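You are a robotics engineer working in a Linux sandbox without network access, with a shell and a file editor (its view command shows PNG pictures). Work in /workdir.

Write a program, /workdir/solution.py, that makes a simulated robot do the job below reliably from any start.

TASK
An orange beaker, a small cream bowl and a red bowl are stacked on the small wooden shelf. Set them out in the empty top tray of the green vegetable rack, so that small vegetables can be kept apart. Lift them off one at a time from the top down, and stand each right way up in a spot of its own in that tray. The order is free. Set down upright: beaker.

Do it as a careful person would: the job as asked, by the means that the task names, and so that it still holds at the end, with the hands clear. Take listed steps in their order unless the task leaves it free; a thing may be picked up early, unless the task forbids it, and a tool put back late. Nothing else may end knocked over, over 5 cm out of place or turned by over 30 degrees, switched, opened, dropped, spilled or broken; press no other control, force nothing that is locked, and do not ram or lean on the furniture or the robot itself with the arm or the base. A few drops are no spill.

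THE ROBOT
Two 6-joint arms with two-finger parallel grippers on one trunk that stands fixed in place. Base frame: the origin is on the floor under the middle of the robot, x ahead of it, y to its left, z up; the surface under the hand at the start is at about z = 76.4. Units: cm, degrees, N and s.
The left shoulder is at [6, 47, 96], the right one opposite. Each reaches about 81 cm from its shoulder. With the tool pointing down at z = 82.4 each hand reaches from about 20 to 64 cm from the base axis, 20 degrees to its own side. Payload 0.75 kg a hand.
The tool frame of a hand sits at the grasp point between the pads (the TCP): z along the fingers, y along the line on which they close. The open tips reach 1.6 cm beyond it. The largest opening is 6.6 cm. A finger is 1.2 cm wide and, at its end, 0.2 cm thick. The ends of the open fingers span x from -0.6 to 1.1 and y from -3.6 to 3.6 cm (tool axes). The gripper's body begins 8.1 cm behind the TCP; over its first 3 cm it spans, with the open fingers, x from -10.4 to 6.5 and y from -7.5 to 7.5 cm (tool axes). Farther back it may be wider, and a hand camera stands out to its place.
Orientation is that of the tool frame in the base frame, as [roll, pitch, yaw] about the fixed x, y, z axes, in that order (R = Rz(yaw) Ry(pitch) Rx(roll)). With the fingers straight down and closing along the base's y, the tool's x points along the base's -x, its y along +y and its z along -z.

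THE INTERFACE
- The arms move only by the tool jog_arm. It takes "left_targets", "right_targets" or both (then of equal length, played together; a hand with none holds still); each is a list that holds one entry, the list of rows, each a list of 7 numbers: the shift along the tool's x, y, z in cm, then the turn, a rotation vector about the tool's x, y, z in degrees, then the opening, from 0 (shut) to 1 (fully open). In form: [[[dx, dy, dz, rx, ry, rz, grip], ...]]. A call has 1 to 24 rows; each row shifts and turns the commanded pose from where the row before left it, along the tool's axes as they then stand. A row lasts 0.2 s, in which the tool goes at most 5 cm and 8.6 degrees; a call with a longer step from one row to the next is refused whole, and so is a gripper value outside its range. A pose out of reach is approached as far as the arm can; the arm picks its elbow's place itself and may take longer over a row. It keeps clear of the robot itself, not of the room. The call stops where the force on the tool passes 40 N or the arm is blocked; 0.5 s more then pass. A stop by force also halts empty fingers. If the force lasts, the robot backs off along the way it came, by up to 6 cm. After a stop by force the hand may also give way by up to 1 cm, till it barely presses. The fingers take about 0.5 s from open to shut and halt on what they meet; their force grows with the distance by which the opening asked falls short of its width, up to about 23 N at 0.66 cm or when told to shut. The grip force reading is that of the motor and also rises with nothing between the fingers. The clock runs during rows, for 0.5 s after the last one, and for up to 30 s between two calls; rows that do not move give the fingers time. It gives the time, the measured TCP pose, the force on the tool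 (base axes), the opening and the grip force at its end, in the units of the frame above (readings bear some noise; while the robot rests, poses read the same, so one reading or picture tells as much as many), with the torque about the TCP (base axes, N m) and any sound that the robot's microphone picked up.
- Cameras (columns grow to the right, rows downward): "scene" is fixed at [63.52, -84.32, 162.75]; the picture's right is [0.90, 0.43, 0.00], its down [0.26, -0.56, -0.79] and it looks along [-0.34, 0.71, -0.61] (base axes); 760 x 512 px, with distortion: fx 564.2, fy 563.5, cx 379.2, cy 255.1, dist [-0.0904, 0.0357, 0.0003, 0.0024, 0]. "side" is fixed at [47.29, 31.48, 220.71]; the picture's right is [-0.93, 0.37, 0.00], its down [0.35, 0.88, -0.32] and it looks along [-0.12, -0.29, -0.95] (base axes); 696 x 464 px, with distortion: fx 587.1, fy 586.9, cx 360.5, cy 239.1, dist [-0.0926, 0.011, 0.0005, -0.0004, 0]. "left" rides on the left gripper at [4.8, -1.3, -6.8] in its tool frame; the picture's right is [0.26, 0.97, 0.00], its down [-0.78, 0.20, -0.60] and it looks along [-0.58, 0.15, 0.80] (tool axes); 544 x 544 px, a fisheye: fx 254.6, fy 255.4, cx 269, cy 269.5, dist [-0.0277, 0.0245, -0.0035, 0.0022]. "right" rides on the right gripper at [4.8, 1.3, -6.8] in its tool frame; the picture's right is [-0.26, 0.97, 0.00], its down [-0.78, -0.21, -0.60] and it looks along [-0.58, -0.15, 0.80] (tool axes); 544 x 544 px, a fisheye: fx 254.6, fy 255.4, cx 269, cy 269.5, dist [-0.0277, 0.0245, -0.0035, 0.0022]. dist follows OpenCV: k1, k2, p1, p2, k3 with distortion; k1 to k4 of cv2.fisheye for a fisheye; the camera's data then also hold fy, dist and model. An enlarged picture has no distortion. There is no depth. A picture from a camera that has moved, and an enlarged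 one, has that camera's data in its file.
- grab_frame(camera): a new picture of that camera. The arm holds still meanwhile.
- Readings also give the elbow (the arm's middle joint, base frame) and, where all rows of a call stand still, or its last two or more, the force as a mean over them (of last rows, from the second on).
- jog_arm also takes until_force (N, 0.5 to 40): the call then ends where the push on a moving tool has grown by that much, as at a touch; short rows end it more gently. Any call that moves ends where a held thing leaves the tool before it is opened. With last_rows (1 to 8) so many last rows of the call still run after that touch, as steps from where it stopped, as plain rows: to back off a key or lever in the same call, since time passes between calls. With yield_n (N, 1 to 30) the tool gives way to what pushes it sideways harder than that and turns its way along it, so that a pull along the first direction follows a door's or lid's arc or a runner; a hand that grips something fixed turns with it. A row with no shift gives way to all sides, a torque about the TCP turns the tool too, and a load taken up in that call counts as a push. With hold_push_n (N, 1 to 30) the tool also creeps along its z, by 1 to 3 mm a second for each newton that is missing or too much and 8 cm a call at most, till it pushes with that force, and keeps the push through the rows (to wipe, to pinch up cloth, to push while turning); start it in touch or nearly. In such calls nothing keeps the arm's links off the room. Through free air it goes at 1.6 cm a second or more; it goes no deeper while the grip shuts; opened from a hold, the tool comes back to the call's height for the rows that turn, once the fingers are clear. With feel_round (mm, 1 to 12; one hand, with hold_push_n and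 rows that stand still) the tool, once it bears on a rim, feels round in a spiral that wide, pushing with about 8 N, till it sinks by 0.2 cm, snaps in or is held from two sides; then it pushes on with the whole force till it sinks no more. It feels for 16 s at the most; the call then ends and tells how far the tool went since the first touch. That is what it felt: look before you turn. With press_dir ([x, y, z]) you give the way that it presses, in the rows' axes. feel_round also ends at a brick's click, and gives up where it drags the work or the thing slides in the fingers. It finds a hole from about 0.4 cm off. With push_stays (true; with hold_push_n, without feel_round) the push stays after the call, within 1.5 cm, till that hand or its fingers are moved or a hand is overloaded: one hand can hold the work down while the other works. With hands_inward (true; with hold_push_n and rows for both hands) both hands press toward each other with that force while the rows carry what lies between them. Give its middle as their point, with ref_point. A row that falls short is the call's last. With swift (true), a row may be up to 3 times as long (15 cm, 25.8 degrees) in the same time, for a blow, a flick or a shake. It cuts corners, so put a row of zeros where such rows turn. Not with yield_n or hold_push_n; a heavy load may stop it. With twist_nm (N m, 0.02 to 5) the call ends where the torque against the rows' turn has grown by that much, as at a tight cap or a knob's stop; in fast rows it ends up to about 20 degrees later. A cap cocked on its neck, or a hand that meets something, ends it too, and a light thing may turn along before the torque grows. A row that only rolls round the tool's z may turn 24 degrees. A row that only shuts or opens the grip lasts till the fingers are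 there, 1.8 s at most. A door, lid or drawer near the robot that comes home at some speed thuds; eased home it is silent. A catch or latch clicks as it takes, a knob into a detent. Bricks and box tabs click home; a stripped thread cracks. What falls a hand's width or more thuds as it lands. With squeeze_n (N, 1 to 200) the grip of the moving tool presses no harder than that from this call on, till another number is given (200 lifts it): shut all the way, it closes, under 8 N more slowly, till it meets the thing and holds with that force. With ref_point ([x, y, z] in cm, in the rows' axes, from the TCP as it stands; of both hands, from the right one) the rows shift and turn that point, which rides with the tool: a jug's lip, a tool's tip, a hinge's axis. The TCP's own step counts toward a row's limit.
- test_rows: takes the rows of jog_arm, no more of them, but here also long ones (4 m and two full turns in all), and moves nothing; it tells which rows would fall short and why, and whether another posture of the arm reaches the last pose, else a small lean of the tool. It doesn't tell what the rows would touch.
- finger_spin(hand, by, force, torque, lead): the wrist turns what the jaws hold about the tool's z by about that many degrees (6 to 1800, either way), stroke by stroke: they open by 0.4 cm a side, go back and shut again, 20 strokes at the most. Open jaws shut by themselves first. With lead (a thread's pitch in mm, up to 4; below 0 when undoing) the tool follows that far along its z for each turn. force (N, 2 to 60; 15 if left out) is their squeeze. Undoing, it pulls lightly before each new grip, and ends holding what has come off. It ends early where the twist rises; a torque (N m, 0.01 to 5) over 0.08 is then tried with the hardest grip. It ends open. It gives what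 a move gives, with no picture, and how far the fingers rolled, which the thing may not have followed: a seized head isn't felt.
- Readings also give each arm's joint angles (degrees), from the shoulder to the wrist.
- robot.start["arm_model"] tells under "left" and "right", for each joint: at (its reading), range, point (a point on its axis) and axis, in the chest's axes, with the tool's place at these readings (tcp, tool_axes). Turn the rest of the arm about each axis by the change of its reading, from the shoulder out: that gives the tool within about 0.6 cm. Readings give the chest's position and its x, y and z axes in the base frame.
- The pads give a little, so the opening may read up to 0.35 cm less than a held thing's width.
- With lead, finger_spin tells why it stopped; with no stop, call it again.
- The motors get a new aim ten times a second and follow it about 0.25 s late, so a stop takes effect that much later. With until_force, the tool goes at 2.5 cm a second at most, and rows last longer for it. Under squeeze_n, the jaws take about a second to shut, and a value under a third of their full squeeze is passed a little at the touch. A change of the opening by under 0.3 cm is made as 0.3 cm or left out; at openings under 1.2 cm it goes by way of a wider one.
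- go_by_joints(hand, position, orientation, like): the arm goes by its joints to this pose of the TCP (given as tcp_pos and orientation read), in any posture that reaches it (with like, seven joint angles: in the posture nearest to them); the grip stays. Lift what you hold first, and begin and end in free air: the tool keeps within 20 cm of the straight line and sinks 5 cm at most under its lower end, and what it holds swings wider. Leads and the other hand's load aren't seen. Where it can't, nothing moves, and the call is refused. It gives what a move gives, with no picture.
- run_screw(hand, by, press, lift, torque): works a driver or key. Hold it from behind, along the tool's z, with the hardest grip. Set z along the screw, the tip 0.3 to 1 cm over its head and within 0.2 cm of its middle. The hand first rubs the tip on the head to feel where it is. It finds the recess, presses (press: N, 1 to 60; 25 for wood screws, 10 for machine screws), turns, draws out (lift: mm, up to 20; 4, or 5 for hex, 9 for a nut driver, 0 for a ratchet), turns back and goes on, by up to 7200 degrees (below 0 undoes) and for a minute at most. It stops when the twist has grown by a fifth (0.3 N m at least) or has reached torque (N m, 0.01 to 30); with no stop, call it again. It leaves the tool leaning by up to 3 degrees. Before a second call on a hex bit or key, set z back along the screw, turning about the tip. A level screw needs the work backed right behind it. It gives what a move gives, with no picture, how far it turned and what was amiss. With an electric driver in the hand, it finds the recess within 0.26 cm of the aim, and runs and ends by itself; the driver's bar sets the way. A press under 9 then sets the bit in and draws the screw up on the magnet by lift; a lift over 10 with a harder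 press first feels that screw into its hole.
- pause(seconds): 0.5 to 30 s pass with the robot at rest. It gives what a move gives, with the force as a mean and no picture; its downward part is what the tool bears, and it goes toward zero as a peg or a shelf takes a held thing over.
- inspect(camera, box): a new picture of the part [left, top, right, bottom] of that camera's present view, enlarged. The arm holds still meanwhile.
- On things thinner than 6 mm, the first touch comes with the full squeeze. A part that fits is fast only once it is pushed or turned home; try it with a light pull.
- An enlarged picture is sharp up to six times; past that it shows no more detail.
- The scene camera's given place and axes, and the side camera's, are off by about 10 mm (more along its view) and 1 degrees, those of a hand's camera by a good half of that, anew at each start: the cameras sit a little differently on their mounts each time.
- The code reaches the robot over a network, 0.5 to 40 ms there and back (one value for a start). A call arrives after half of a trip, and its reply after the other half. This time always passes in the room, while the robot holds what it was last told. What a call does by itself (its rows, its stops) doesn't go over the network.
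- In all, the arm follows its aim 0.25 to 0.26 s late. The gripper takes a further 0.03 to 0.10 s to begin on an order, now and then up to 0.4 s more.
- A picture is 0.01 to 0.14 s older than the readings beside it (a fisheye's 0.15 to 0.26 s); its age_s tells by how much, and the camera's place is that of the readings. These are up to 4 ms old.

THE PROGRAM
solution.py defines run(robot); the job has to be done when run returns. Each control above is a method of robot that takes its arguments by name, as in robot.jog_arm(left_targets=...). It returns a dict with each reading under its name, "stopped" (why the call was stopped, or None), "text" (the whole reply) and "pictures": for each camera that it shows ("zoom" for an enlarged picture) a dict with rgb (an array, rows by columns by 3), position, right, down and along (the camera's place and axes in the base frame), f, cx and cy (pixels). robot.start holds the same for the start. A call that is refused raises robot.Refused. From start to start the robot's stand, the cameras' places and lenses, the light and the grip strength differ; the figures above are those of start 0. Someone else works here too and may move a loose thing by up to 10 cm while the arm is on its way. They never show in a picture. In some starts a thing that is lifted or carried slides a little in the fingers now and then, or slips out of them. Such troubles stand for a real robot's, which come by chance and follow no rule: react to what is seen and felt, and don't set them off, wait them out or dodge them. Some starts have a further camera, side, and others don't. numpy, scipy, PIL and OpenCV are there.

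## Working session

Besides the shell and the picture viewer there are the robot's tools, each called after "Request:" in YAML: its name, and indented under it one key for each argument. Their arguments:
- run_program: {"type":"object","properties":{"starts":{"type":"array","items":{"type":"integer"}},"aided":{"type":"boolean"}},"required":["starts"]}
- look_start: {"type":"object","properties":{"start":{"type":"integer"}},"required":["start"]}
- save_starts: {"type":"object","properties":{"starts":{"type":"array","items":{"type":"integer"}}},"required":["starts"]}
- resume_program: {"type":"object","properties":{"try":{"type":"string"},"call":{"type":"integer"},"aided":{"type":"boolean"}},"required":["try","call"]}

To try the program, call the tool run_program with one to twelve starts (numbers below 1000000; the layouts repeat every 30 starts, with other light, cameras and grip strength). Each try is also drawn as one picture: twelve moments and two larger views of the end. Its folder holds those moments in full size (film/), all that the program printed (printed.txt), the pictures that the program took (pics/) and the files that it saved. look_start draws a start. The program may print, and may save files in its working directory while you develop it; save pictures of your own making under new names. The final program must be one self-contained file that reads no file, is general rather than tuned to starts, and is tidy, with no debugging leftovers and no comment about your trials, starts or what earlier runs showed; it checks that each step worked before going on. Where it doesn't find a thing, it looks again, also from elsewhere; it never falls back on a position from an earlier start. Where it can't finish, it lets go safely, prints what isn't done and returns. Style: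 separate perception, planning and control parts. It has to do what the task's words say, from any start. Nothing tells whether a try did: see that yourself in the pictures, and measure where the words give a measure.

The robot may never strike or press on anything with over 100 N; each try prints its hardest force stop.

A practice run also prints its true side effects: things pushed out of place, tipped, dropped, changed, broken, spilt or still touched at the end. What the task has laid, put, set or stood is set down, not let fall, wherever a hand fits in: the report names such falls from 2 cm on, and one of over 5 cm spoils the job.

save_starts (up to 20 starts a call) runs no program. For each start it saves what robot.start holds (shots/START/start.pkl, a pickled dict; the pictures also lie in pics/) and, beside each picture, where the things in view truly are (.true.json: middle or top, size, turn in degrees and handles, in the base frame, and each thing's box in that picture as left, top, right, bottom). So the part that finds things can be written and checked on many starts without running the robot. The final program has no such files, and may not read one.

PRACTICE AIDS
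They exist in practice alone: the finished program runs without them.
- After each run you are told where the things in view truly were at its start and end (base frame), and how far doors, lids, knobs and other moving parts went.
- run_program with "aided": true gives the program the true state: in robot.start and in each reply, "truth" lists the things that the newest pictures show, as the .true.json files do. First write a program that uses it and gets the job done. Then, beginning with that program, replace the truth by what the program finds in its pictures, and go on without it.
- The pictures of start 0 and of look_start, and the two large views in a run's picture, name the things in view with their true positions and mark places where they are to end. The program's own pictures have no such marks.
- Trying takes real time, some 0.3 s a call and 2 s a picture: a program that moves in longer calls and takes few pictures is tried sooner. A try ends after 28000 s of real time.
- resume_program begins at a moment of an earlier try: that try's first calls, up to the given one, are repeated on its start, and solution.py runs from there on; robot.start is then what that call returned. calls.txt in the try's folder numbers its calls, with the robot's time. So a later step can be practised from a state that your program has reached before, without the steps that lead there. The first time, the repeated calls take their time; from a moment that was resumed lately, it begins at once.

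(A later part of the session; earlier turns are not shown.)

```bash
cd /workdir && ls runs/033_start1002 runs/033_start1002/pics runs/033_start1002/film && cat runs/033_start1002/printed.txt && cat runs/033_start1002/calls.txt | cut -c1-200
```

```text
runs/033_start1002:
calls.txt
film
film.png
pics
printed.txt
solution.py

runs/033_start1002/film:
00_0s.png
01_14s.png
02_32s.png
03_44s.png
04_59s.png
05_76s.png
06_93s.png
07_116s.png
08_129s.png
09_144s.png
10_172s.png
11_188s.png

runs/033_start1002/pics:
000_left.json
000_left.png
000_right.json
000_right.png
000_scene.json
000_scene.png
000_side.json
000_side.png
001_left.json
001_left.png
002_right.json
002_right.png
004_right.json
004_right.png
007_left.json
007_left.png
011_right.json
011_right.png
014_left.json
014_left.png
020_right.json
020_right.png
022_right.json
022_right.png
026_right.json
026_right.png
032_right.json
032_right.png
034_right.json
034_right.png
037_right.json
037_right.png
041_right.json
041_right.png
044_right.json
044_right.png
062_right.json
062_right.png
064_right.json
064_right.png
066_right.json
066_right.png
069_right.json
069_right.png
071_right.json
071_right.png
079_right.json
079_right.png
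083_right.json
083_right.png
085_right.json
085_right.png
088_right.json
088_right.png
092_right.json
092_right.png
094_right.json
094_right.png
111_right.json
111_right.png
113_right.json
113_right.png
115_right.json
115_right.png
118_right.json
118_right.png
120_right.json
120_right.png
123_right.json
123_right.png
132_right.json
132_right.png
135_right.json
135_right.png
137_right.json
137_right.png
139_right.json
139_right.png
142_right.json
142_right.png
144_right.json
144_right.png
158_right.json
158_right.png
160_right.json
160_right.png
162_right.json
162_right.png
166_right.json
166_right.png
Trouble: no hand can bring the beaker to a free spot
Done.
1 0.1 s grab_frame
2 0.5 s grab_frame
3 3.0 s jog_arm
4 3.0 s grab_frame
5 7.3 s jog_arm
6 7.3 s grab_frame
7 13.5 s jog_arm
8 14.8 s jog_arm
9 14.9 s grab_frame
10 19.7 s jog_arm
11 19.8 s grab_frame
12 26.8 s jog_arm
13 32.4 s jog_arm
14 34.5 s jog_arm
15 34.6 s grab_frame
16 36.0 s jog_arm
17 36.0 s grab_frame
18 37.6 s jog_arm
19 38.5 s jog_arm
20 38.6 s grab_frame
21 39.6 s jog_arm
22 41.4 s jog_arm
23 42.3 s jog_arm
24 44.1 s jog_arm
25 44.1 s grab_frame
26 45.8 s jog_arm
27 45.8 s grab_frame
28 49.5 s jog_arm
29 49.5 s grab_frame
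30 59.1 s jog_arm
31 63.3 s jog_arm
32 63.3 s grab_frame
33 65.5 s jog_arm
34 65.6 s grab_frame
35 66.4 s jog_arm
36 67.2 s jog_arm
37 67.9 s jog_arm
38 68.7 s jog_arm
39 69.4 s jog_arm
40 70.2 s jog_arm
41 70.9 s jog_arm
42 71.7 s jog_arm
43 72.4 s jog_arm
44 73.2 s jog_arm
45 73.9 s jog_arm
46 74.7 s jog_arm
47 75.4 s jog_arm
48 76.2 s jog_arm
49 76.9 s jog_arm
50 77.0 s grab_frame
51 78.4 s jog_arm
52 78.4 s grab_frame
53 80.8 s jog_arm
54 80.9 s grab_frame
55 87.3 s jog_arm
56 87.3 s grab_frame
57 89.3 s jog_arm
58 89.4 s grab_frame
59 90.4 s jog_arm
60 92.0 s jog_arm
61 92.9 s jog_arm
62 93.9 s jog_arm
63 94.8 s jog_arm
64 96.4 s jog_arm
65 96.4 s grab_frame
66 97.2 s jog_arm
67 98.6 s jog_arm
68 98.6 s grab_frame
69 101.3 s jog_arm
70 101.3 s grab_frame
71 106.2 s jog_arm
72 106.3 s grab_frame
73 115.5 s jog_arm
74 118.3 s jog_arm
75 118.4 s grab_frame
76 121.0 s jog_arm
77 121.1 s grab_frame
78 121.9 s jog_arm
79 122.6 s jog_arm
80 123.5 s jog_arm
81 124.2 s jog_arm
82 125.0 s jog_arm
83 125.8 s jog_arm
84 126.5 s jog_arm
85 127.3 s jog_arm
86 128.0 s jog_arm
87 128.8 s jog_arm
88 129.5 s jog_arm
89 130.3 s jog_arm
90 131.0 s jog_arm
91 131.8 s jog_arm
92 131.8 s grab_frame
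93 133.2 s jog_arm
94 133.3 s grab_frame
95 135.5 s jog_arm
96 135.6 s grab_frame
97 141.0 s jog_arm
98 141.1 s grab_frame
99 142.5 s jog_arm
100 142.5 s grab_frame
101 143.6 s jog_arm
102 143.6 s grab_frame
103 144.6 s jog_arm
104 145.6 s jog_arm
105 146.5 s jog_arm
106 147.5 s jog_arm
107 149.4 s jog_arm
108 150.4 s jog_arm
109 151.9 s jog_arm
110 152.0 s grab_frame
111 152.8 s jog_arm
112 154.1 s jog_arm
113 154.2 s grab_frame
114 156.2 s jog_arm
115 156.2 s grab_frame
116 158.2 s jog_arm
117 158.2 s grab_frame
118 163.0 s jog_arm
119 163.0 s grab_frame
120 165.8 s jog_arm
121 165.9 s grab_frame
122 166.7 s jog_arm
123 167.4 s jog_arm
124 168.2 s jog_arm
125 169.0 s jog_arm
126 169.7 s jog_arm
127 170.5 s jog_arm
128 171.2 s jog_arm
129 172.0 s jog_arm
130 172.7 s jog_arm
131 173.5 s jog_arm
132 174.2 s jog_arm
133 175.0 s jog_arm
134 175.0 s grab_frame
135 177.7 s jog_arm
136 177.7 s grab_frame
137 180.1 s jog_arm
138 180.2 s grab_frame
139 185.8 s jog_arm
140 188.0 s jog_arm
141 188.0 s grab_frame
```

View /workdir/runs/033_start1002/film.png

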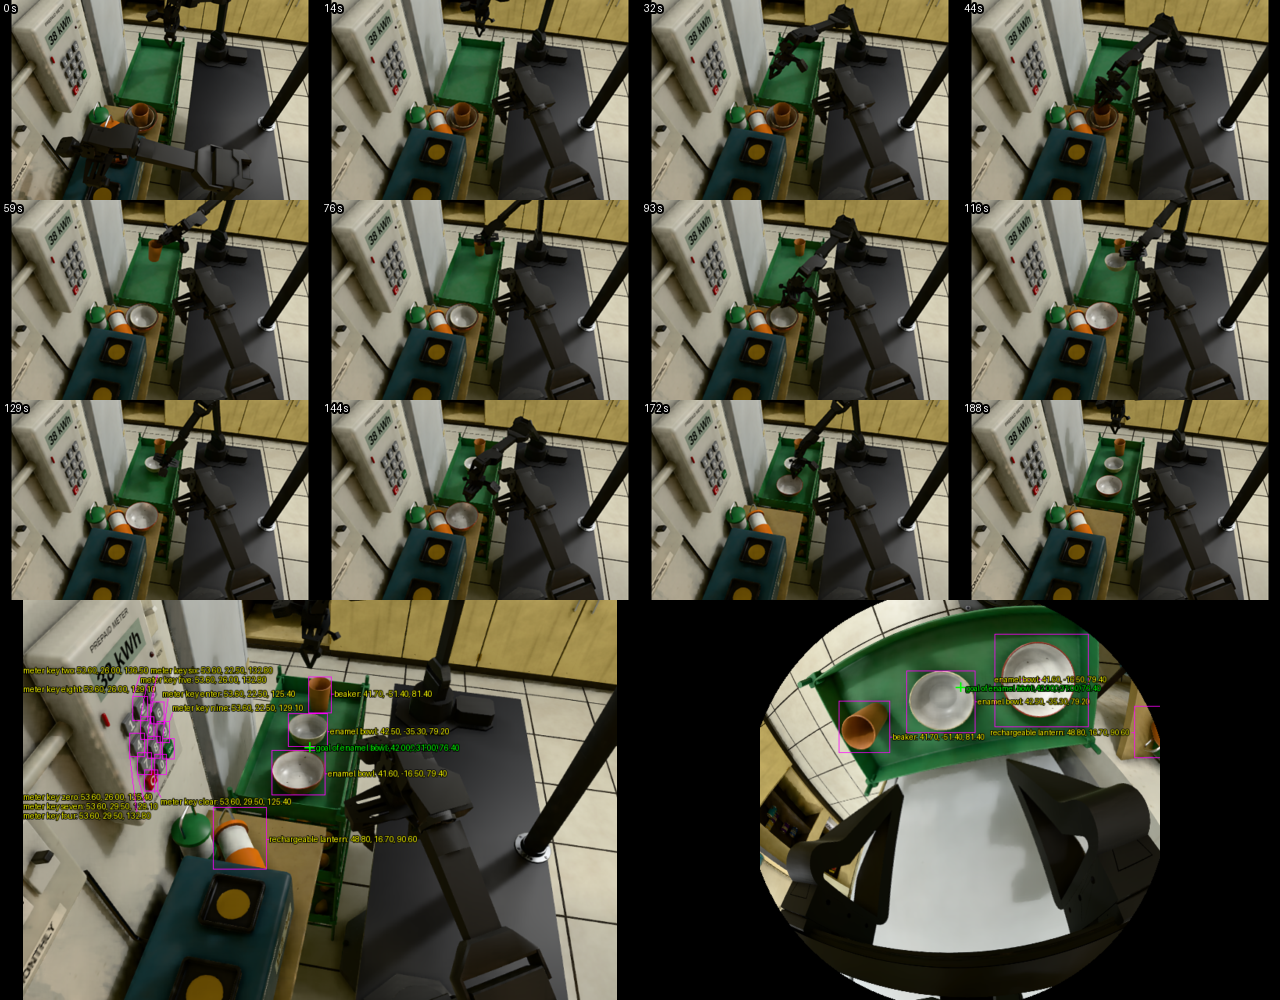

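```bash
cd /workdir && cat src/40_job.py
```

```text
# ======================================================================================
# The job
# ======================================================================================

@dataclass
class Load:
    """A ware in a hand: its rim in the tool's axes, where it was taken, and how often putting it has failed."""
    arm: Arm
    held: Rim
    origin: Placing
    setbacks: int = 0

    @property
    def bite(self):
        """How far the fingertips reach down its wall."""
        return TIP_Z - pinch_point(self.held)[2]

    @property
    def rim(self):
        """Its rim in the base frame."""
        return self.held.moved(self.arm.pose)


def names(wares):
    return ", ".join(ware.name for ware in wares)


class Job:
    """Looks round, moves one ware at a time, and after any trouble backs off and looks round again."""

    def __init__(self, robot):
        self.robot = robot
        self.arms = {hand: Arm(robot, hand) for hand in HANDS}
        self.scene = None
        self.stack_found = False
        self.load = None
        self.failed = {ware: [] for ware in TOP_DOWN}    # grips that didn't get hold of each
        self.returned = {ware: 0 for ware in TOP_DOWN}   # how often each was put back for a better hold
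        self.tidied = {ware: 0 for ware in TOP_DOWN}     # how often the keeper has put each

    # ---- Getting about

    def other(self, arm):
        return next(other for other in self.arms.values() if other is not arm)

    def nearest_arm(self, point):
        return self.arms[min(HANDS, key=lambda hand: np.linalg.norm(SHOULDERS[hand] - point))]

    @property
    def keeper(self):
        """The arm nearer to the tray: it watches the tray and reaches its far end."""
        return self.nearest_arm(self.scene.tray.pose.pos)

    def route(self, arm, goal, gap):
        """A way for a hand and its load past everything, the other hand included; None if there is none."""
        other = self.other(arm)
        scene = self.scene.with_balls(placed(body_balls(other.hand, other.gap), other.pose.pos, other.pose.rot))
        held = self.load.held if self.load and self.load.arm is arm else None
        return plan_route(scene, arm.hand, arm.pose, goal, max(arm.gap, gap), 2.0 if held else 3.0, held)

    def go(self, arm, goal, gap):
        route = self.route(arm, goal, gap)
        if route is None:
            raise Trouble(f"the {arm.hand} hand has no free way")
        arm.opening = gap
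        arm.follow(route)

    def park(self, arm):
        goal = survey_pose(self.scene.tray) if arm is self.keeper else rest_pose(arm.hand)
        length, angle = arm.pose.distance(goal)
        if length > 3 or angle > 8 or arm.opening < FULL_GAP:
            self.go(arm, goal, FULL_GAP)

    def clear_hands(self):
        """Brings the empty hands up out of whatever they are among, and parks them."""
        for arm in self.arms.values():
            if self.scene.clearance(placed(finger_balls(FULL_GAP), arm.pose.pos, arm.pose.rot)) < 2.5:
                arm.set_gap(max(arm.opening, TIGHT_GAP))
                arm.shift(6.0 * UP)
        self.park(self.other(self.keeper))
        self.park(self.keeper)

    # ---- Looking round

    def fixed_view(self):
        return View(self.robot.grab_frame(camera="scene")["pictures"]["scene"])

    def find_tray(self):
        tray = propose_tray([arm.look() for arm in self.arms.values()])
        if tray is None:
            for arm in self.arms.values():
                arm.move(rest_pose(arm.hand), 3.0)
            tray = propose_tray([self.fixed_view()] + [arm.look() for arm in self.arms.values()])
        if tray is None:
            raise Trouble("the tray is not in sight")
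        self.scene = Scene(tray)

    def survey_tray(self):
        """Sees the tray and what stands in it afresh; wares that are no longer to be seen there are forgotten."""
        scene, arm = self.scene, self.keeper
        self.park(arm)
        view = arm.look()
        tray, level, length = refine_tray(view, scene.tray, arm.pose.pos)
        if length < 60:
            scene.move_tray(propose_tray([view, self.fixed_view()]) or scene.tray)
            raise Trouble("the tray is not where it was expected")
        scene.move_tray(tray)
        view.pose = view.pose.turned(level, arm.pose.pos)
        for ware in TOP_DOWN:
            known = scene.rims.get(ware)
            if (known is None or scene.in_tray(known)) and not (self.load and self.load.held.ware is ware):
                guess = known.steadied() if known else Rim(ware, tray.pose.pos + ware.height * UP, UP)
                scene.note(ware, sight_rim(view, guess, standing_in(tray, ware)))

    def unseen(self):
        return [ware for ware in TOP_DOWN if ware not in self.scene.rims]

    def search(self, ground):
        """Looks for the unseen wares round a point on the shelf or the tray's floor, from one side after another."""
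        scene, arm = self.scene, self.nearest_arm(ground)
        for pose in viewpoints(scene, arm.hand, ground + 10 * UP, 15.0, arm.pose):
            if self.unseen() and self.route(arm, pose, FULL_GAP):
                self.go(arm, pose, FULL_GAP)
                view = arm.look()
                for rim in sight_stack(view, self.unseen(), ground):
                    scene.note(rim.ware, rim)
                for ware in self.unseen():
                    scene.note(ware, sight_fallen(view, ware, ground))

    def find_stack(self):
        """Looks for the stack off one end of the rack, then off the other."""
        scene = self.scene
        for guess in shelf_guesses(scene.tray):
            scene.stack_foot = guess
            self.search(guess)
            if RED in scene.rims:
                scene.stack_foot, self.stack_found = scene.rims[RED].centre - RED.height * UP, True
                return
        scene.stack_foot = shelf_guesses(scene.tray)[0]
        raise Trouble("the stack is not in sight")

    def look_round(self):
        """Finds everything afresh."""
        if self.scene is None:
            self.find_tray()
        scene = self.scene
        if scene.stack_foot is not None:
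            self.clear_hands()
        self.park(self.keeper)
        scene.rims = {ware: rim for ware, rim in scene.rims.items() if scene.in_tray(rim)}
        self.survey_tray()
        if not self.stack_found:
            self.find_stack()
        tray_halves = [scene.tray.pose.pos + side * TRAY_HALF[0] / 2 * scene.shelf_end for side in (1, -1)]
        for ground in [scene.stack_foot] + tray_halves:
            if self.unseen():
                self.park(self.other(self.nearest_arm(ground)))
                self.search(ground)
        self.insist_on_all()

    def insist_on_all(self):
        if self.unseen():
            raise Trouble(f"not in sight: {names(self.unseen())}")

    def sight(self, arm, ware, reach):
        """Sees a ware afresh near where it was, or returns None. What it stands in is taken to have gone along."""
        scene, guess = self.scene, self.scene.rims[ware]
        rim = sight_rim(arm.look(), guess, within(guess.centre, reach, 3.0))
        if rim:
            for other in scene.nested(guess):
                scene.rims[other] = scene.rims[other].moved(NO_MOTION.shifted(rim.centre - guess.centre))
            scene.rims[ware] = rim
        return rim

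    def check_load(self):
        """Sees and feels afresh how the ware sits in the fingers. Returns the picture."""
        arm, held = self.load.arm, self.load.held
        view = arm.look()
        seen = sight_held(view, arm.pose, held)
        if seen is None and arm.gap >= EMPTY_GAP:    # the picture may have caught it swinging
            arm.set_gap(0.0)
            view = arm.look()
            seen = sight_held(view, arm.pose, held)
        if arm.gap < (EMPTY_GAP / 2 if seen else EMPTY_GAP):
            self.load = None
            raise Trouble(f"the {held.ware.name} is not in the hand")
        self.load.held = seen or held
        return view

    # ---- Taking and putting

    def watch(self, arm, planned):
        """Sees afresh a ware that a hand is on its way to. It must still be where its grip was planned."""
        rim = self.sight(arm, planned.ware, 14.0)
        if rim is None:
            raise Trouble(f"the {planned.ware.name} is not where it was")
        if np.linalg.norm(flat(rim.centre - planned.centre)) > 3.0:
            raise Moved(f"the {planned.ware.name} is no longer where its grip was planned")
        return rim

    def approach(self, grip, planned):
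        """Brings the open fingers over a ware's rim, guided by the camera. Returns the rim as last seen."""
        arm, rise = self.arms[grip.hand], planned.ware.bite + 1.3
        gap, inward = entry_for(self.scene, planned)
        self.go(arm, grip.lookout(planned), gap)
        arm.move(grip.pose(self.watch(arm, planned), rise, inward))
        for _ in range(5):
            rim = self.watch(arm, planned)
            hover = grip.pose(rim, rise, inward).pos
            near = np.linalg.norm(hover - arm.pose.pos) < 0.7
            arm.settle(hover)
            if near:
                return rim
        raise Trouble(f"the fingers don't come over the {planned.ware.name}'s rim")

    def pinch(self, grip, rim):
        """Lowers the fingers astride the wall, shuts them and checks that they hold it."""
        arm, ware = self.arms[grip.hand], rim.ware
        gap, inward = entry_for(self.scene, rim)
        entry = grip.pose(rim, ware.bite - 0.5, inward).pos
        arm.move(Pose(entry, arm.pose.rot), 0.5)
        arm.settle(entry)
        arm.move(Pose(grip.pose(rim, 0.0, inward).pos, arm.pose.rot), 0.5, free=False)
        axis, rim = rim.axis, self.sight(arm, ware, 14.0) or rim
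        if angle_between(axis, rim.axis) > 15:
            raise Trouble(f"the {ware.name} has tipped as the fingers came down")
        if not between_fingers(rim.moved(arm.pose.inverse()), gap):
            raise Trouble(f"the {ware.name}'s rim is not between the fingers")
        shallow = (arm.pose.pos - grip.pose(rim).pos) @ rim.axis
        if shallow > 0.2:
            arm.nudge(-min(shallow, 1.0) * rim.axis)
        held = rim.moved(arm.pose.inverse())
        arm.set_gap(0.0)
        self.load = Load(arm, held, Placing(rim.steadied(), arm.pose.rot))
        self.check_load()
        if self.load.bite < LEAST_BITE:
            self.let_go()
            raise Trouble(f"the fingers had too little of the {ware.name}")

    def take(self, ware, grip):
        """Gets hold of a ware and lifts it. A grip that fails on a ware that stays put is remembered."""
        self.park(self.other(self.arms[grip.hand]))
        try:
            self.pinch(grip, self.approach(grip, self.scene.rims[ware].steadied()))
        except Trouble as trouble:
            if not isinstance(trouble, Moved):
                self.failed[ware].append(grip)
            raise
        self.lift()
        if self.load.bite < LEAST_BITE and self.returned[ware] < 2:
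            self.returned[ware] += 1
            self.put_back()
            raise Trouble(f"the {ware.name} slid too far in the fingers to be carried, and was put back")

    def lift(self):
        """Raises the load straight up till it is free of what it stood on or in."""
        arm = self.load.arm
        for _ in range(3):
            rise = lift_for(self.scene, self.load.rim)
            if rise < 0.8:
                break
            arm.shift(rise * UP, 0.7)
            self.check_load()

    def check_spot(self, placing):
        """With the load over its spot, sees the tray and the neighbours from there. Returns the placing as so seen."""
        scene, arm, ware = self.scene, self.load.arm, self.load.held.ware
        view = self.check_load()
        view.hide(ware_points(self.load.rim))
        tray, _, length = refine_tray(view, scene.tray, arm.pose.pos, 1.0, (24, 12, 6, 3, 2))
        if length > 20:
            placing = replace(placing, spot=placing.spot.moved(tray.pose @ scene.tray.pose.inverse()))
            scene.move_tray(tray)
        for other, known in list(scene.rims.items()):
            if other is not ware and scene.in_tray(known):
                seen = sight_rim(view, known, standing_in(scene.tray, other))
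                scene.note(other, seen if plain(seen) else known)
        if room_at(scene, ware, placing.spot.centre) < 0:
            raise Trouble(f"the spot for the {ware.name} is no longer free")
        return placing

    def put(self):
        """Carries the load to a free spot in the tray and sets it down."""
        scene, load = self.scene, self.load
        arm, ware = load.arm, load.held.ware
        self.lift()
        if arm is not self.keeper:
            self.survey_tray()
            self.insist_on_all()
        inside = load.rim.bottom < scene.tray.floor + TRAY_WALL
        for placing in plan_put(scene, arm.hand, arm.pose, load.held):
            above = placing.pose(load.held).shifted(FREE_RISE * UP if inside else way_in(arm.hand, placing.spot))
            route = self.route(arm, above, 0.0)
            if route:
                break
        else:
            raise Trouble(f"there is no free spot in reach for the {ware.name}")
        arm.follow(route)
        self.set_down(self.check_spot(placing))
        self.tidied[ware] += arm is self.keeper

    def put_back(self):
        """Returns the load to where it was taken."""
        load = self.load
        self.lift()
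        rise = lift_for(self.scene, load.origin.spot)
        self.go(load.arm, load.origin.pose(load.held).shifted(rise * UP), 0.0)
        self.check_load()
        self.set_down(load.origin)

    def set_down(self, placing):
        """Lowers the load from above its spot till it stands, and lets go."""
        load, arm = self.load, self.load.arm
        for _ in range(3):
            arm.move(placing.pose(load.held).shifted(FREE_RISE * UP), 0.8)
            self.check_load()
            if angle_between(load.rim.axis, placing.spot.axis) < 8:
                break
        if not -2.5 < arm.touch_down(placing.pose(load.held).pos[2]) < 1.8:
            raise Trouble(f"the {load.held.ware.name} does not come to stand at the height of its spot")
        self.check_load()
        if angle_between(load.rim.axis, placing.spot.axis) > 16:
            raise Trouble(f"the {load.held.ware.name} leans too far to be let go")
        self.let_go()

    def let_go(self):
        """Opens the fingers and draws them up off a ware that stands."""
        arm, rim = self.load.arm, self.load.rim
        self.scene.rims[rim.ware], self.load = rim, None
        arm.set_gap(entry_for(self.scene, rim)[0])
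        rim = self.sight(arm, rim.ware, 2.0) or rim
        aside = pinch_point(rim.moved(arm.pose.inverse()))[1] * arm.pose.rot[:, 1]
        arm.shift(flat(aside) + (rim.ware.bite + 2.5) * UP, 0.7)
        if not self.sight(arm, rim.ware, 3.0):
            raise Trouble(f"the {rim.ware.name} is not where it was set down")

    # ---- The whole

    def undone(self):
        return [ware for ware in TOP_DOWN if not (self.scene and well_placed(self.scene, ware))]

    def work(self):
        """Goes on from wherever the job stands. Returns whether a last look shows it done."""
        if self.load:
            self.load.setbacks += 1
            self.check_load()
            if self.load.setbacks < 3:
                self.put()
            else:
                self.put_back()
        self.look_round()
        if not self.undone():
            return True
        for _ in range(2 * len(TOP_DOWN)):
            if self.undone():
                self.take(*plan_move(self.scene, self.tidied, self.failed))
                self.put()
        return False

    def attempt(self, step):
        """Does a step and returns its result. No error may leave a hand holding on, so any gives None."""
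        try:
            return step()
        except Exception as error:
            print(f"{type(error).__name__}: {error}")
            return None

    def lower_anywhere(self):
        """The last resort with a load: straight down onto whatever is under it."""
        arm = self.load.arm
        self.attempt(lambda: arm.touch_down(self.scene.tray.floor + self.load.held.ware.height))
        self.let_go()

    def give_up(self):
        """Sets down what is held and takes the hands away."""
        for step in (self.put_back, self.lower_anywhere):
            if self.load:
                self.attempt(step)
        if self.scene and not self.load:
            self.attempt(self.clear_hands)

    def run(self):
        if not any(self.attempt(self.work) for _ in range(ROUNDS)):
            self.give_up()
        if self.undone():
            print(f"Not done. Not seen standing upright and apart in the tray: {names(self.undone())}.")
        else:
            print("Done.")


def run(robot):
    Job(robot).run()
```

```bash
cd /workdir && cat src/20_planning.py
```

```text
# ======================================================================================
# Planning
# ======================================================================================

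class Trouble(Exception):
    """A step could not be done as planned."""


class Moved(Trouble):
    """A ware has been moved since a step was planned."""


# ---- The arm ------------------------------------------------------------------------------

def joints_for(hand, pos, rot):
    """Waist, shoulder, elbow and the three wrist angles (degrees) for any array of tool poses."""
    wrist = pos - WRIST_TO_TCP * rot[..., 2] - SHOULDERS[hand]
    span = np.linalg.norm(wrist, axis=-1)
    slope = np.arccos(wrist[..., 2] / span)
    upper = np.hypot(*UPPER_ARM)

    def corner(beside, opposite):
        return np.arccos(np.clip((beside ** 2 + span ** 2 - opposite ** 2) / (2 * beside * span), -1, 1))

    waist = np.arctan2(wrist[..., 1], wrist[..., 0])
    shoulder = slope - corner(upper, FOREARM) - np.arctan2(*UPPER_ARM)
    forearm = slope + corner(FOREARM, upper)
    frame = Rotation.from_euler("ZY", np.stack([waist, forearm], axis=-1).reshape(-1, 2)).as_matrix()
    rest = frame.reshape(*waist.shape, 3, 3).swapaxes(-1, -2) @ rot
    return np.degrees(np.stack([waist, shoulder, forearm - shoulder, np.arctan2(rest[..., 1, 2], rest[..., 0, 2]),
                                np.arccos(np.clip(rest[..., 2, 2], -1, 1)),
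                                np.arctan2(rest[..., 2, 1], -rest[..., 2, 0])], axis=-1))


def pose_for(hand, joints):
    """The tool's pose at some joint angles."""
    waist, shoulder, elbow = joints[:3]
    upper = Rotation.from_euler("ZY", [waist, shoulder], degrees=True)
    forearm = Rotation.from_euler("ZY", [waist, shoulder + elbow], degrees=True)
    tool = forearm * Rotation.from_euler("ZYZ", joints[3:], degrees=True)
    wrist = SHOULDERS[hand] + upper.apply([UPPER_ARM[0], 0, UPPER_ARM[1]]) + forearm.apply(FOREARM * UP)
    return Pose(wrist + tool.apply(WRIST_TO_TCP * UP), tool.as_matrix())


def joint_margin(joints):
    """Degrees to the nearest end of a joint's working range; below 0 for a pose out of reach."""
    return np.minimum(joints - JOINT_RANGES[:, 0], JOINT_RANGES[:, 1] - joints).min(axis=-1)


# ---- What may be touched on the way ---------------------------------------------------------

def finger_balls(gap):
    """Balls (x, y, z, radius) in the tool's axes along the fingers."""
    return np.array([[*finger_point(side, gap, back, edge, True), 0.0]
                     for side in (-1, 1) for back in (0.0, 1.5, 3.0, 4.5) for edge in (0, 1)])


def body_balls(hand, gap):
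    """The same for the rest of the hand: finger roots, rail, cameras and wrist."""
    roots = [[x, side * (gap / 2 + 1.6), z, 1.4] for x in (-1.5, 1.9) for side in (-1, 1) for z in (-4.9, -6.8)]
    rail = [[x, y, -9.6, 2.0] for x in (-1.0, 1.0) for y in (-6.0, -3.0, 0.0, 3.0, 6.0)]
    cameras = [[5.3, -1.3 * WARE_SIDE[hand], -7.4, 2.2], [-8.0, -1.0, -11.5, 3.6], [-8.0, 1.0, -11.5, 3.6]]
    wrist = [[0.0, 0.0, z, 4.5] for z in (-13.5, -17.0, -21.0)]
    return np.array(roots + rail + cameras + wrist)


def hand_balls(hand, gap):
    return np.concatenate([finger_balls(gap), body_balls(hand, gap)])


def placed(balls, pos, rot):
    """Balls given in the tool's axes, at any array of tool poses."""
    centres = balls[:, :3] @ rot.swapaxes(-1, -2) + pos[..., None, :]
    return np.concatenate([centres, np.broadcast_to(balls[:, 3:], (*centres.shape[:-1], 1))], axis=-1)


def outside(beside, above):
    """Distance from a solid, given how far a point lies beside it and above it."""
    return np.hypot(np.maximum(beside, 0), np.maximum(above, 0)) + np.minimum(np.maximum(beside, above), 0)


def from_ware(rim, points):
    """Distances from the cylinder round a ware."""
    along = (points - rim.middle) @ rim.axis
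    beside = np.linalg.norm(points - rim.middle - along[..., None] * rim.axis, axis=-1)
    return outside(beside - rim.ware.radius - rim.ware.half_band, np.abs(along) - rim.ware.height / 2)


class Scene:
    """Where the tray, the shelf and the wares were last seen."""

    def __init__(self, tray):
        self.tray = tray
        self.rims = {}
        self.stack_foot = None
        self.balls = np.zeros((0, 4))

    def with_balls(self, balls):
        """The same scene with further things in the way."""
        scene = copy(self)
        scene.balls = balls
        return scene

    def note(self, ware, rim):
        """Takes over a new sighting of a ware, or forgets it if there is none."""
        if rim is None:
            self.rims.pop(ware, None)
        else:
            self.rims[ware] = rim

    def in_tray(self, rim):
        return self.tray.margin(rim.centre) > 0 and rim.centre[2] < self.tray.floor + 14

    def nested(self, rim):
        """The wares that share a stack with a rim, its own included."""
        return {rim.ware} | {ware for ware, other in self.rims.items()
                             if np.linalg.norm(flat(other.middle - rim.middle)) < max(ware.radius, rim.ware.radius)}

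    def move_tray(self, tray):
        """Takes over a new sighting of the tray; what stands in it goes along."""
        change = tray.pose @ self.tray.pose.inverse()
        self.rims = {ware: rim.moved(change) if self.in_tray(rim) else rim for ware, rim in self.rims.items()}
        self.tray = tray

    @property
    def shelf_end(self):
        """The horizontal direction along the tray toward the end at which the shelf stands."""
        along = self.tray.pose.rot[:, 0]
        return along * np.sign(along @ (self.stack_foot - self.tray.pose.pos))

    @property
    def backward(self):
        """The horizontal direction across the tray, away from the robot."""
        return self.tray.pose.rot[:, 1] * np.sign(self.tray.pose.rot[0, 1])

    def _from_rack(self, points):
        """Distances from the tray's floor, its walls, its posts and whatever is behind it."""
        local = self.tray.pose.local(points)
        height = local[..., 2]
        return [height,
                outside(np.abs(self.tray.margin(points) - TRAY_SIDE / 2) - TRAY_SIDE / 2, height - TRAY_WALL),
                outside(np.linalg.norm(np.abs(local[..., :2]) - TRAY_HALF, axis=-1) - 2.5, height - TRAY_POST),
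                TRAY_HALF[1] - (points - self.tray.pose.pos) @ self.backward]

    def _from_shelf(self, points):
        """Distances from the shelf's board and from its parts behind and beyond the stack."""
        offset = points - self.stack_foot
        beyond, behind, height = offset @ self.shelf_end, offset @ self.backward, offset[..., 2]
        past_tray = (points - self.tray.pose.pos) @ self.shelf_end - TRAY_HALF[0]
        return [outside(np.maximum(5 - past_tray, -14 - behind), height),
                outside(KEEP_OUT[0][0] - behind, -beyond - 2),
                *(outside(np.maximum(room - beyond, -front - behind), height - top) for room, front, top in KEEP_OUT)]

    def clearance(self, balls, ignore=()):
        """The least distance of balls (..., n, 4) from everything but some wares."""
        points = balls[..., :3]
        distances = [outside(points[..., 0] - ROBOT_PLATE[0], points[..., 2] - ROBOT_PLATE[1])]
        distances += self._from_rack(points)
        if self.stack_foot is not None:
            distances += self._from_shelf(points)
        distances += [from_ware(rim, points) for ware, rim in self.rims.items() if ware not in ignore]
        distances += [np.linalg.norm(points - ball[:3], axis=-1) - ball[3] for ball in self.balls]
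        return (np.min(distances, axis=0) - balls[..., 3]).min(axis=-1)


# ---- Grips and spots ------------------------------------------------------------------------

@dataclass(frozen=True)
class Grip:
    """A pinch on a ware's wall: where round the rim, and how far the hand leans along the wall (degrees)."""
    hand: str
    azimuth: float
    lean: float

    def pose(self, rim, rise=0.0, inward=0.0):
        """The tool's pose in the pinch, or drawn back up the wall, or off it toward the ware's middle."""
        ware = rim.ware
        flare, lean = np.radians([ware.flare, self.lean])
        bite = ware.bite * min(1.0, np.cos(lean) / np.cos(np.radians(30)))
        out = turn_between(UP, rim.axis) @ heading(self.azimuth)
        along = np.cross(rim.axis, out)
        up_wall = np.cos(flare) * rim.axis + np.sin(flare) * out
        into = np.cross(up_wall, along)
        rot = axes_from(-np.cos(lean) * up_wall - np.sin(lean) * along, WARE_SIDE[self.hand] * into)
        pads = rim.centre + ware.radius * out + (rise - bite / 2) * up_wall + inward * into
        return Pose(pads - rot @ [np.mean(TIP_X), 0.0, TIP_Z - bite / 2 / np.cos(lean)], rot)

    def lookout(self, rim):
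        """The pose from which the hand has a close look before it goes for the rim."""
        return self.pose(rim).shifted(LOOK_RISE * unit(rim.axis + 0.5 * UP))


@dataclass(frozen=True)
class Placing:
    """Where a held ware is to stand, and the tool's orientation there."""
    spot: Rim
    rot: np.ndarray
    score: float = 0.0

    def pose(self, held):
        """The tool's pose that stands a ware, whose rim is given in the tool's axes, on the spot."""
        rot = turn_between(self.rot @ held.axis, self.spot.axis) @ self.rot
        return Pose(self.spot.centre - rot @ held.centre, rot)


def way_in(hand, rim):
    """From a spot in the tray to the place over the walls from which a ware is lowered to it."""
    inward = unit(flat(SHOULDERS[hand]) - rim.centre * [1, 1, 0])
    return (TRAY_WALL + 2.0) * UP + (rim.ware.radius - rim.ware.foot_radius) * inward


def hemmed_in(scene, rim):
    """Whether a rim lies so close inside another that a finger only just fits between them."""
    return rim.ware is CREAM and RED in scene.nested(rim)


def entry_for(scene, rim):
    """How far the fingers open to go down over a rim, and how far off it they keep toward the ware's middle."""
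    return (TIGHT_GAP, 0.2) if hemmed_in(scene, rim) else (PINCH_GAP, 0.0)


def slot_quality(scene, rim, azimuth):
    """How good, up to 1, the room is for the outer finger on one side of a rim."""
    if not hemmed_in(scene, rim):
        return 1.0
    width = RED.radius - CREAM.radius + (scene.rims[RED].centre - rim.centre) @ heading(azimuth)
    return 0.2 + 0.8 * ramp(width, 0.7, 1.25)


def lift_for(scene, rim):
    """How far a ware has to rise to come free of what it stands on or in."""
    under = [scene.rims[ware].centre[2] + 2.0 for ware in scene.nested(rim) if ware is not rim.ware]
    ground = scene.tray.floor if scene.tray.margin(rim.centre) > 0 else scene.stack_foot[2]
    return max(under + [ground + FREE_RISE]) - rim.bottom


def pose_quality(scene, hand, places, rot, away, ware, among):
    """How good, up to 1, it is to hold a ware with the tool at some places and on its way from them.

    The fingers may go among some wares. At 0 or below a place won't do.
    """
    pos = places + np.array([0.0, 0.3, 0.6, 1.0])[:, None, None] * away
    quality = np.minimum(joint_margin(joints_for(hand, pos, rot)).min(axis=0) / 10, 1.0)
    pos = pos[:, quality > 0]
    room = np.minimum(scene.clearance(placed(finger_balls(PINCH_GAP), pos, rot), among),
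                      scene.clearance(placed(body_balls(hand, PINCH_GAP), pos, rot), {ware}))
    quality[quality > 0] = np.minimum(quality[quality > 0], (room.min(axis=0) - 0.3) / 2.2)
    return quality


def room_at(scene, ware, spots):
    """The room that a ware has to spare toward the tray's walls and the other wares, with its middle at some spots."""
    room = scene.tray.margin(spots) - TRAY_SIDE - ware.radius
    for other in scene.rims.values():
        if other.ware is not ware and scene.in_tray(other):
            apart = np.linalg.norm((spots - other.middle)[..., :2], axis=-1)
            overhang = np.linalg.norm(flat(other.centre - other.middle))
            room = np.minimum(room, apart - overhang - ware.radius - other.ware.radius - 2.0)
    return room


def well_placed(scene, ware):
    """Whether a ware stands upright on the tray's floor, apart from the others."""
    rim = scene.rims.get(ware)
    return (rim is not None and scene.in_tray(rim) and rim.tilt < UPRIGHT and rim.bottom < scene.tray.floor + 2.0
            and room_at(scene, ware, rim.centre) > -1.2)


def home_of(scene, ware):
    """Where a ware should end: the first to come goes farthest from the shelf."""
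    return scene.tray.pose.pos + HOMES[TOP_DOWN.index(ware)] * scene.shelf_end + ware.height * UP


def plan_take(scene, hand, rim, lean, failed):
    """The best grip with a given lean on a ware where it stands, and its quality; grips that failed count less."""
    among = scene.nested(rim) if hemmed_in(scene, rim) else {rim.ware}
    options = []
    for azimuth in range(0, 360, 15):
        grip = Grip(hand, azimuth, lean)
        pose = grip.pose(rim)
        joints = joints_for(hand, pose.pos, pose.rot)
        high_side = (pose.pos - grip.pose(replace(rim, axis=UP)).pos)[2] / rim.ware.radius
        ease = min(joint_margin(joints), 40) / 400 - abs(joints[5]) / 3000 + 0.5 * high_side
        doubt = 0.6 ** sum(other.hand == hand and abs(wrapped(other.azimuth - azimuth)) < 25 for other in failed)
        looks_in = ramp(unit(pose.apply(CAMERA_PLACES[hand]) - rim.centre) @ rim.axis, 0.2, 0.4)
        quality = min(looks_in, slot_quality(scene, rim, azimuth))
        for away in (grip.lookout(rim).pos - pose.pos, lift_for(scene, rim) * UP):
            if quality > 0:
                quality = min(quality, pose_quality(scene, hand, pose.pos[None], pose.rot, away, rim.ware, among)[0])
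        options.append((doubt * quality, ease * (quality > 0), grip))
    quality, _, grip = max(options, key=lambda option: option[0] + option[1])
    return grip, quality


def plan_put(scene, hand, pose, held):
    """Spots for a held ware, each with its turn there, from the tool's pose now; the best first."""
    ware = held.ware
    grid = np.stack(np.meshgrid(np.arange(-24, 24.1, 1.5), np.arange(-10.5, 10.6, 1.5), [ware.height]), axis=-1)
    spots = scene.tray.pose.apply(grid.reshape(-1, 3))
    spots = spots[room_at(scene, ware, spots) > 1.0]
    if len(spots) == 0:
        return []
    roomy = room_at(scene, ware, spots) / 3.0
    astray = np.linalg.norm(spots - home_of(scene, ware), axis=1)
    away = way_in(hand, Rim(ware, spots, UP))
    upright = turn_between(pose.rot @ held.axis, UP) @ pose.rot
    roll = joints_for(hand, pose.pos, pose.rot)[5]
    placings = []
    for yaw in range(-180, 180, 15):
        rot = turn(np.radians(yaw) * UP) @ upright
        places = spots - rot @ held.centre
        quality = np.minimum(pose_quality(scene, hand, places, rot, away, ware, {ware}), roomy)
        score = np.where(quality > 0, quality - 0.03 * np.minimum(astray, 8.0) - 0.002 * astray, -np.inf)
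        best = score.argmax()
        if quality[best] > 0:
            twist = abs(joints_for(hand, places[best], rot)[5] - roll)
            effort = abs(yaw) / 1500 + ramp(twist, 120, 240)
            placings.append(Placing(Rim(ware, spots[best], UP), rot, score[best] - effort))
    return sorted(placings, key=lambda placing: -placing.score)


def plan_grip(scene, rim, failed):
    """The grip that serves best to bring a ware to its spot in the tray, or toward it; None if there is none.

    A grip's score is the sum of how well it takes and how well it puts, less a handicap for leaning.
    Grips that can't come up to the best so far are not worked out.
    """
    best, best_score = None, -np.inf
    most = 40 if rim.tilt < 45 else 60
    for lean, hand in product(sorted(range(-most, most + 1, 10), key=abs), HANDS):
        handicap = 2.8 / rim.ware.radius * (lean / most) ** 2
        if 1.95 - handicap > best_score:
            grip, quality = plan_take(scene, hand, rim, lean, failed)
            if quality > 0 and quality + 0.95 - handicap > best_score:
                pose = grip.pose(rim)
                placings = plan_put(scene, hand, pose, rim.moved(pose.inverse()))
                if placings and quality + placings[0].score - handicap > best_score:
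                    best, best_score = grip, quality + placings[0].score - handicap
    return best


def plan_move(scene, tidied, failed):
    """The ware to move next and the grip for it; tidied counts how often each has been brought toward its home.

    First come wares that stand badly in the tray, then those that stand where the next has to come in,
    then the top of the stack. If that finds no room, the others are moved closer to their homes.
    """
    def astray(ware):
        return (scene.rims[ware].centre - home_of(scene, ware)) @ scene.shelf_end

    def on_top(ware):
        return ware is min(scene.nested(scene.rims[ware]), key=TOP_DOWN.index)

    waiting = [ware for ware in TOP_DOWN if not well_placed(scene, ware)]
    standing = sorted((ware for ware in TOP_DOWN if ware not in waiting), key=tidied.get)
    untidy = [ware for ware in waiting if scene.in_tray(scene.rims[ware])]
    in_the_way = [ware for ware in standing if tidied[ware] == 0 and astray(ware) > 5.0]
    spare = [ware for ware in standing if tidied[ware] < 3 and astray(ware) > 2.0]
    for ware in filter(on_top, dict.fromkeys(untidy + in_the_way + waiting + spare)):
        grip = plan_grip(scene, scene.rims[ware].steadied(), failed[ware])
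        if grip:
            return ware, grip
    raise Trouble(f"no hand can bring the {waiting[0].name} to a free spot")


# ---- Viewpoints and routes ------------------------------------------------------------------

def rest_pose(hand):
    """Tool down, high over the robot's own plate."""
    side = np.sign(SHOULDERS[hand][1])
    return pose_for(hand, np.array([-62.0 * side, -20.0, 92.0, 0.0, 108.0, 0.0]))


def survey_pose(tray):
    """From where a hand's camera sees the whole tray past the open fingers."""
    return Pose(tray.pose.pos + [-1.0, 0.0, 33.0], axes_from([0.12, 0.0, -1.0], heading(90)))


def shelf_guesses(tray):
    """Where the foot of the stack may be: off either end of the rack, the one nearer the robot first."""
    ends = [tray.pose.pos + side * (TRAY_HALF[0] + 15) * tray.pose.rot[:, 0] + [-3.0, 0.0, 10.0] for side in (1, -1)]
    return sorted(ends, key=lambda end: abs(end[1]))


def viewpoints(scene, hand, target, distance, present):
    """A few poses, reachable and free, that point the tool at a target from unlike sides; the handiest first."""
    balls, toward_arm = hand_balls(hand, FULL_GAP), bearing(SHOULDERS[hand] - target)
    options = []
    for lean, side in [(0, 0), *product((15, 30, 45), (0, -45, 45, -90, 90, -135, 135))]:
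        back = np.cos(np.radians(lean)) * UP + np.sin(np.radians(lean)) * heading(toward_arm + side)
        for roll in range(0, 360, 30):
            pose = Pose(target + distance * back, axes_from(-back, heading(roll)))
            joints = joints_for(hand, pose.pos, pose.rot)
            if joint_margin(joints) > 3 and scene.clearance(placed(balls, pose.pos, pose.rot)) > 3:
                options.append((lean + abs(side) / 10 + present.distance(pose)[1] / 6, pose))
    chosen = []
    for _, pose in sorted(options, key=lambda option: option[0]):
        if all(angle_between(pose.rot[:, 2], other.rot[:, 2]) > 35 for other in chosen):
            chosen.append(pose)
    return chosen


def hump(part):
    """How much of a detour is taken at some part of the way."""
    return min(1.0, 4 * part, 4 * (1 - part))


def glide(start, goal, step, point=np.zeros(3), detour=np.zeros(3)):
    """Poses from start to goal. A point of the tool goes straight or by a detour; turns go about the vertical."""
    _, _, z, w = Rotation.from_matrix(goal.rot @ start.rot.T).as_quat()
    yaw = np.radians(wrapped(np.degrees(2 * np.arctan2(z, w))))
    lean = turn_vector(start.rot.T @ turn(-yaw * UP) @ goal.rot)
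    first, last = start.apply(point), goal.apply(point)
    angle = abs(yaw) + np.linalg.norm(lean)
    length = np.linalg.norm(last - first) + 2.5 * np.linalg.norm(detour) + np.linalg.norm(point) * angle
    count = int(np.ceil(max(length / step, np.degrees(angle) / (2.0 * step), 1)))
    poses = []
    for part in np.arange(1, count + 1) / count:
        rot = turn(part * yaw * UP) @ start.rot @ turn(part * lean)
        poses.append(Pose(first + part * (last - first) + hump(part) * detour - rot @ point, rot))
    return poses


def swing(hand, start, goal, step, detour):
    """The same with the joints turning evenly, so that none runs into the end of its range."""
    first, last = joints_for(hand, start.pos, start.rot), joints_for(hand, goal.pos, goal.rot)
    length = start.distance(goal)[0] + 2.5 * np.linalg.norm(detour)
    count = int(np.ceil(max(length / step, np.abs(last - first).max() / (2.0 * step), 1)))
    return [pose_for(hand, first + part * (last - first)).shifted(hump(part) * detour)
            for part in np.arange(1, count + 1) / count]


def plan_route(scene, hand, start, goal, gap, step, held=None):
    """Poses along the freest of several ways to a goal, or None; held is a ware's rim in the tool's axes."""
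    balls = hand_balls(hand, gap)
    if held:
        balls = np.concatenate([balls, np.pad(ware_points(held), ((0, 0), (0, 1)))])
    point = held.centre if held else np.zeros(3)
    inward = unit(flat(SHOULDERS[hand] - (start.pos + goal.pos) / 2))
    least_margin = min(-4.0, joint_margin(joints_for(hand, start.pos, start.rot)) - 2.0)
    options = []
    for by_joints, pull, rise in product((False,) if held else (False, True), (0, 4, 9), (0, 2, 4, 7, 10, 14, 19)):
        detour = rise * UP + pull * inward
        poses = swing(hand, start, goal, step, detour) if by_joints else glide(start, goal, step, point, detour)
        pos, rot = np.array([p.pos for p in [start] + poses]), np.array([p.rot for p in [start] + poses])
        joints = joints_for(hand, pos, rot)
        if joint_margin(joints).min() < least_margin or np.abs(np.diff(joints, axis=0)).max() > 60:
            continue
        room = scene.clearance(placed(balls, pos, rot), {held.ware} if held else ())
        if room.min() > min(0.5, room[0] - 0.2, room[-1] - 0.2):
            stretch = 1 - ramp(joints[:, 2].min(), JOINT_RANGES[2, 0], JOINT_RANGES[2, 0] + 20)
            effort = 0.04 * rise + 0.1 * pull + by_joints + stretch
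            options.append((min(room.min(), 2.0 if held else 4.0) - effort, poses))
    return max(options, key=lambda option: option[0])[1] if options else None
```

View /workdir/runs/033_start1002/film/00_0s.png

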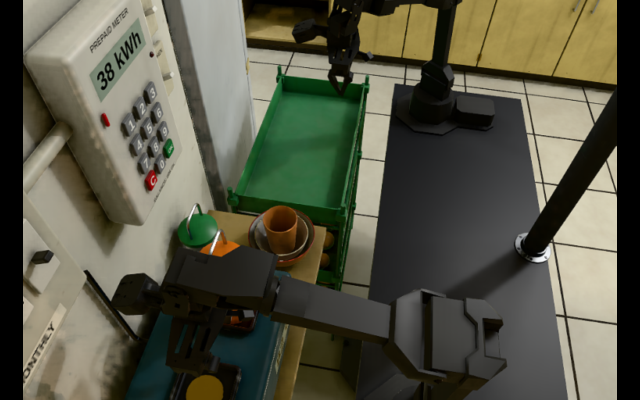

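Request:
save_starts:
  starts: [1002]

```text
shots/1002: start.pkl, pics/000_scene.true.json, pics/000_right.true.json, pics/000_left.true.json, pics/000_side.true.json
```

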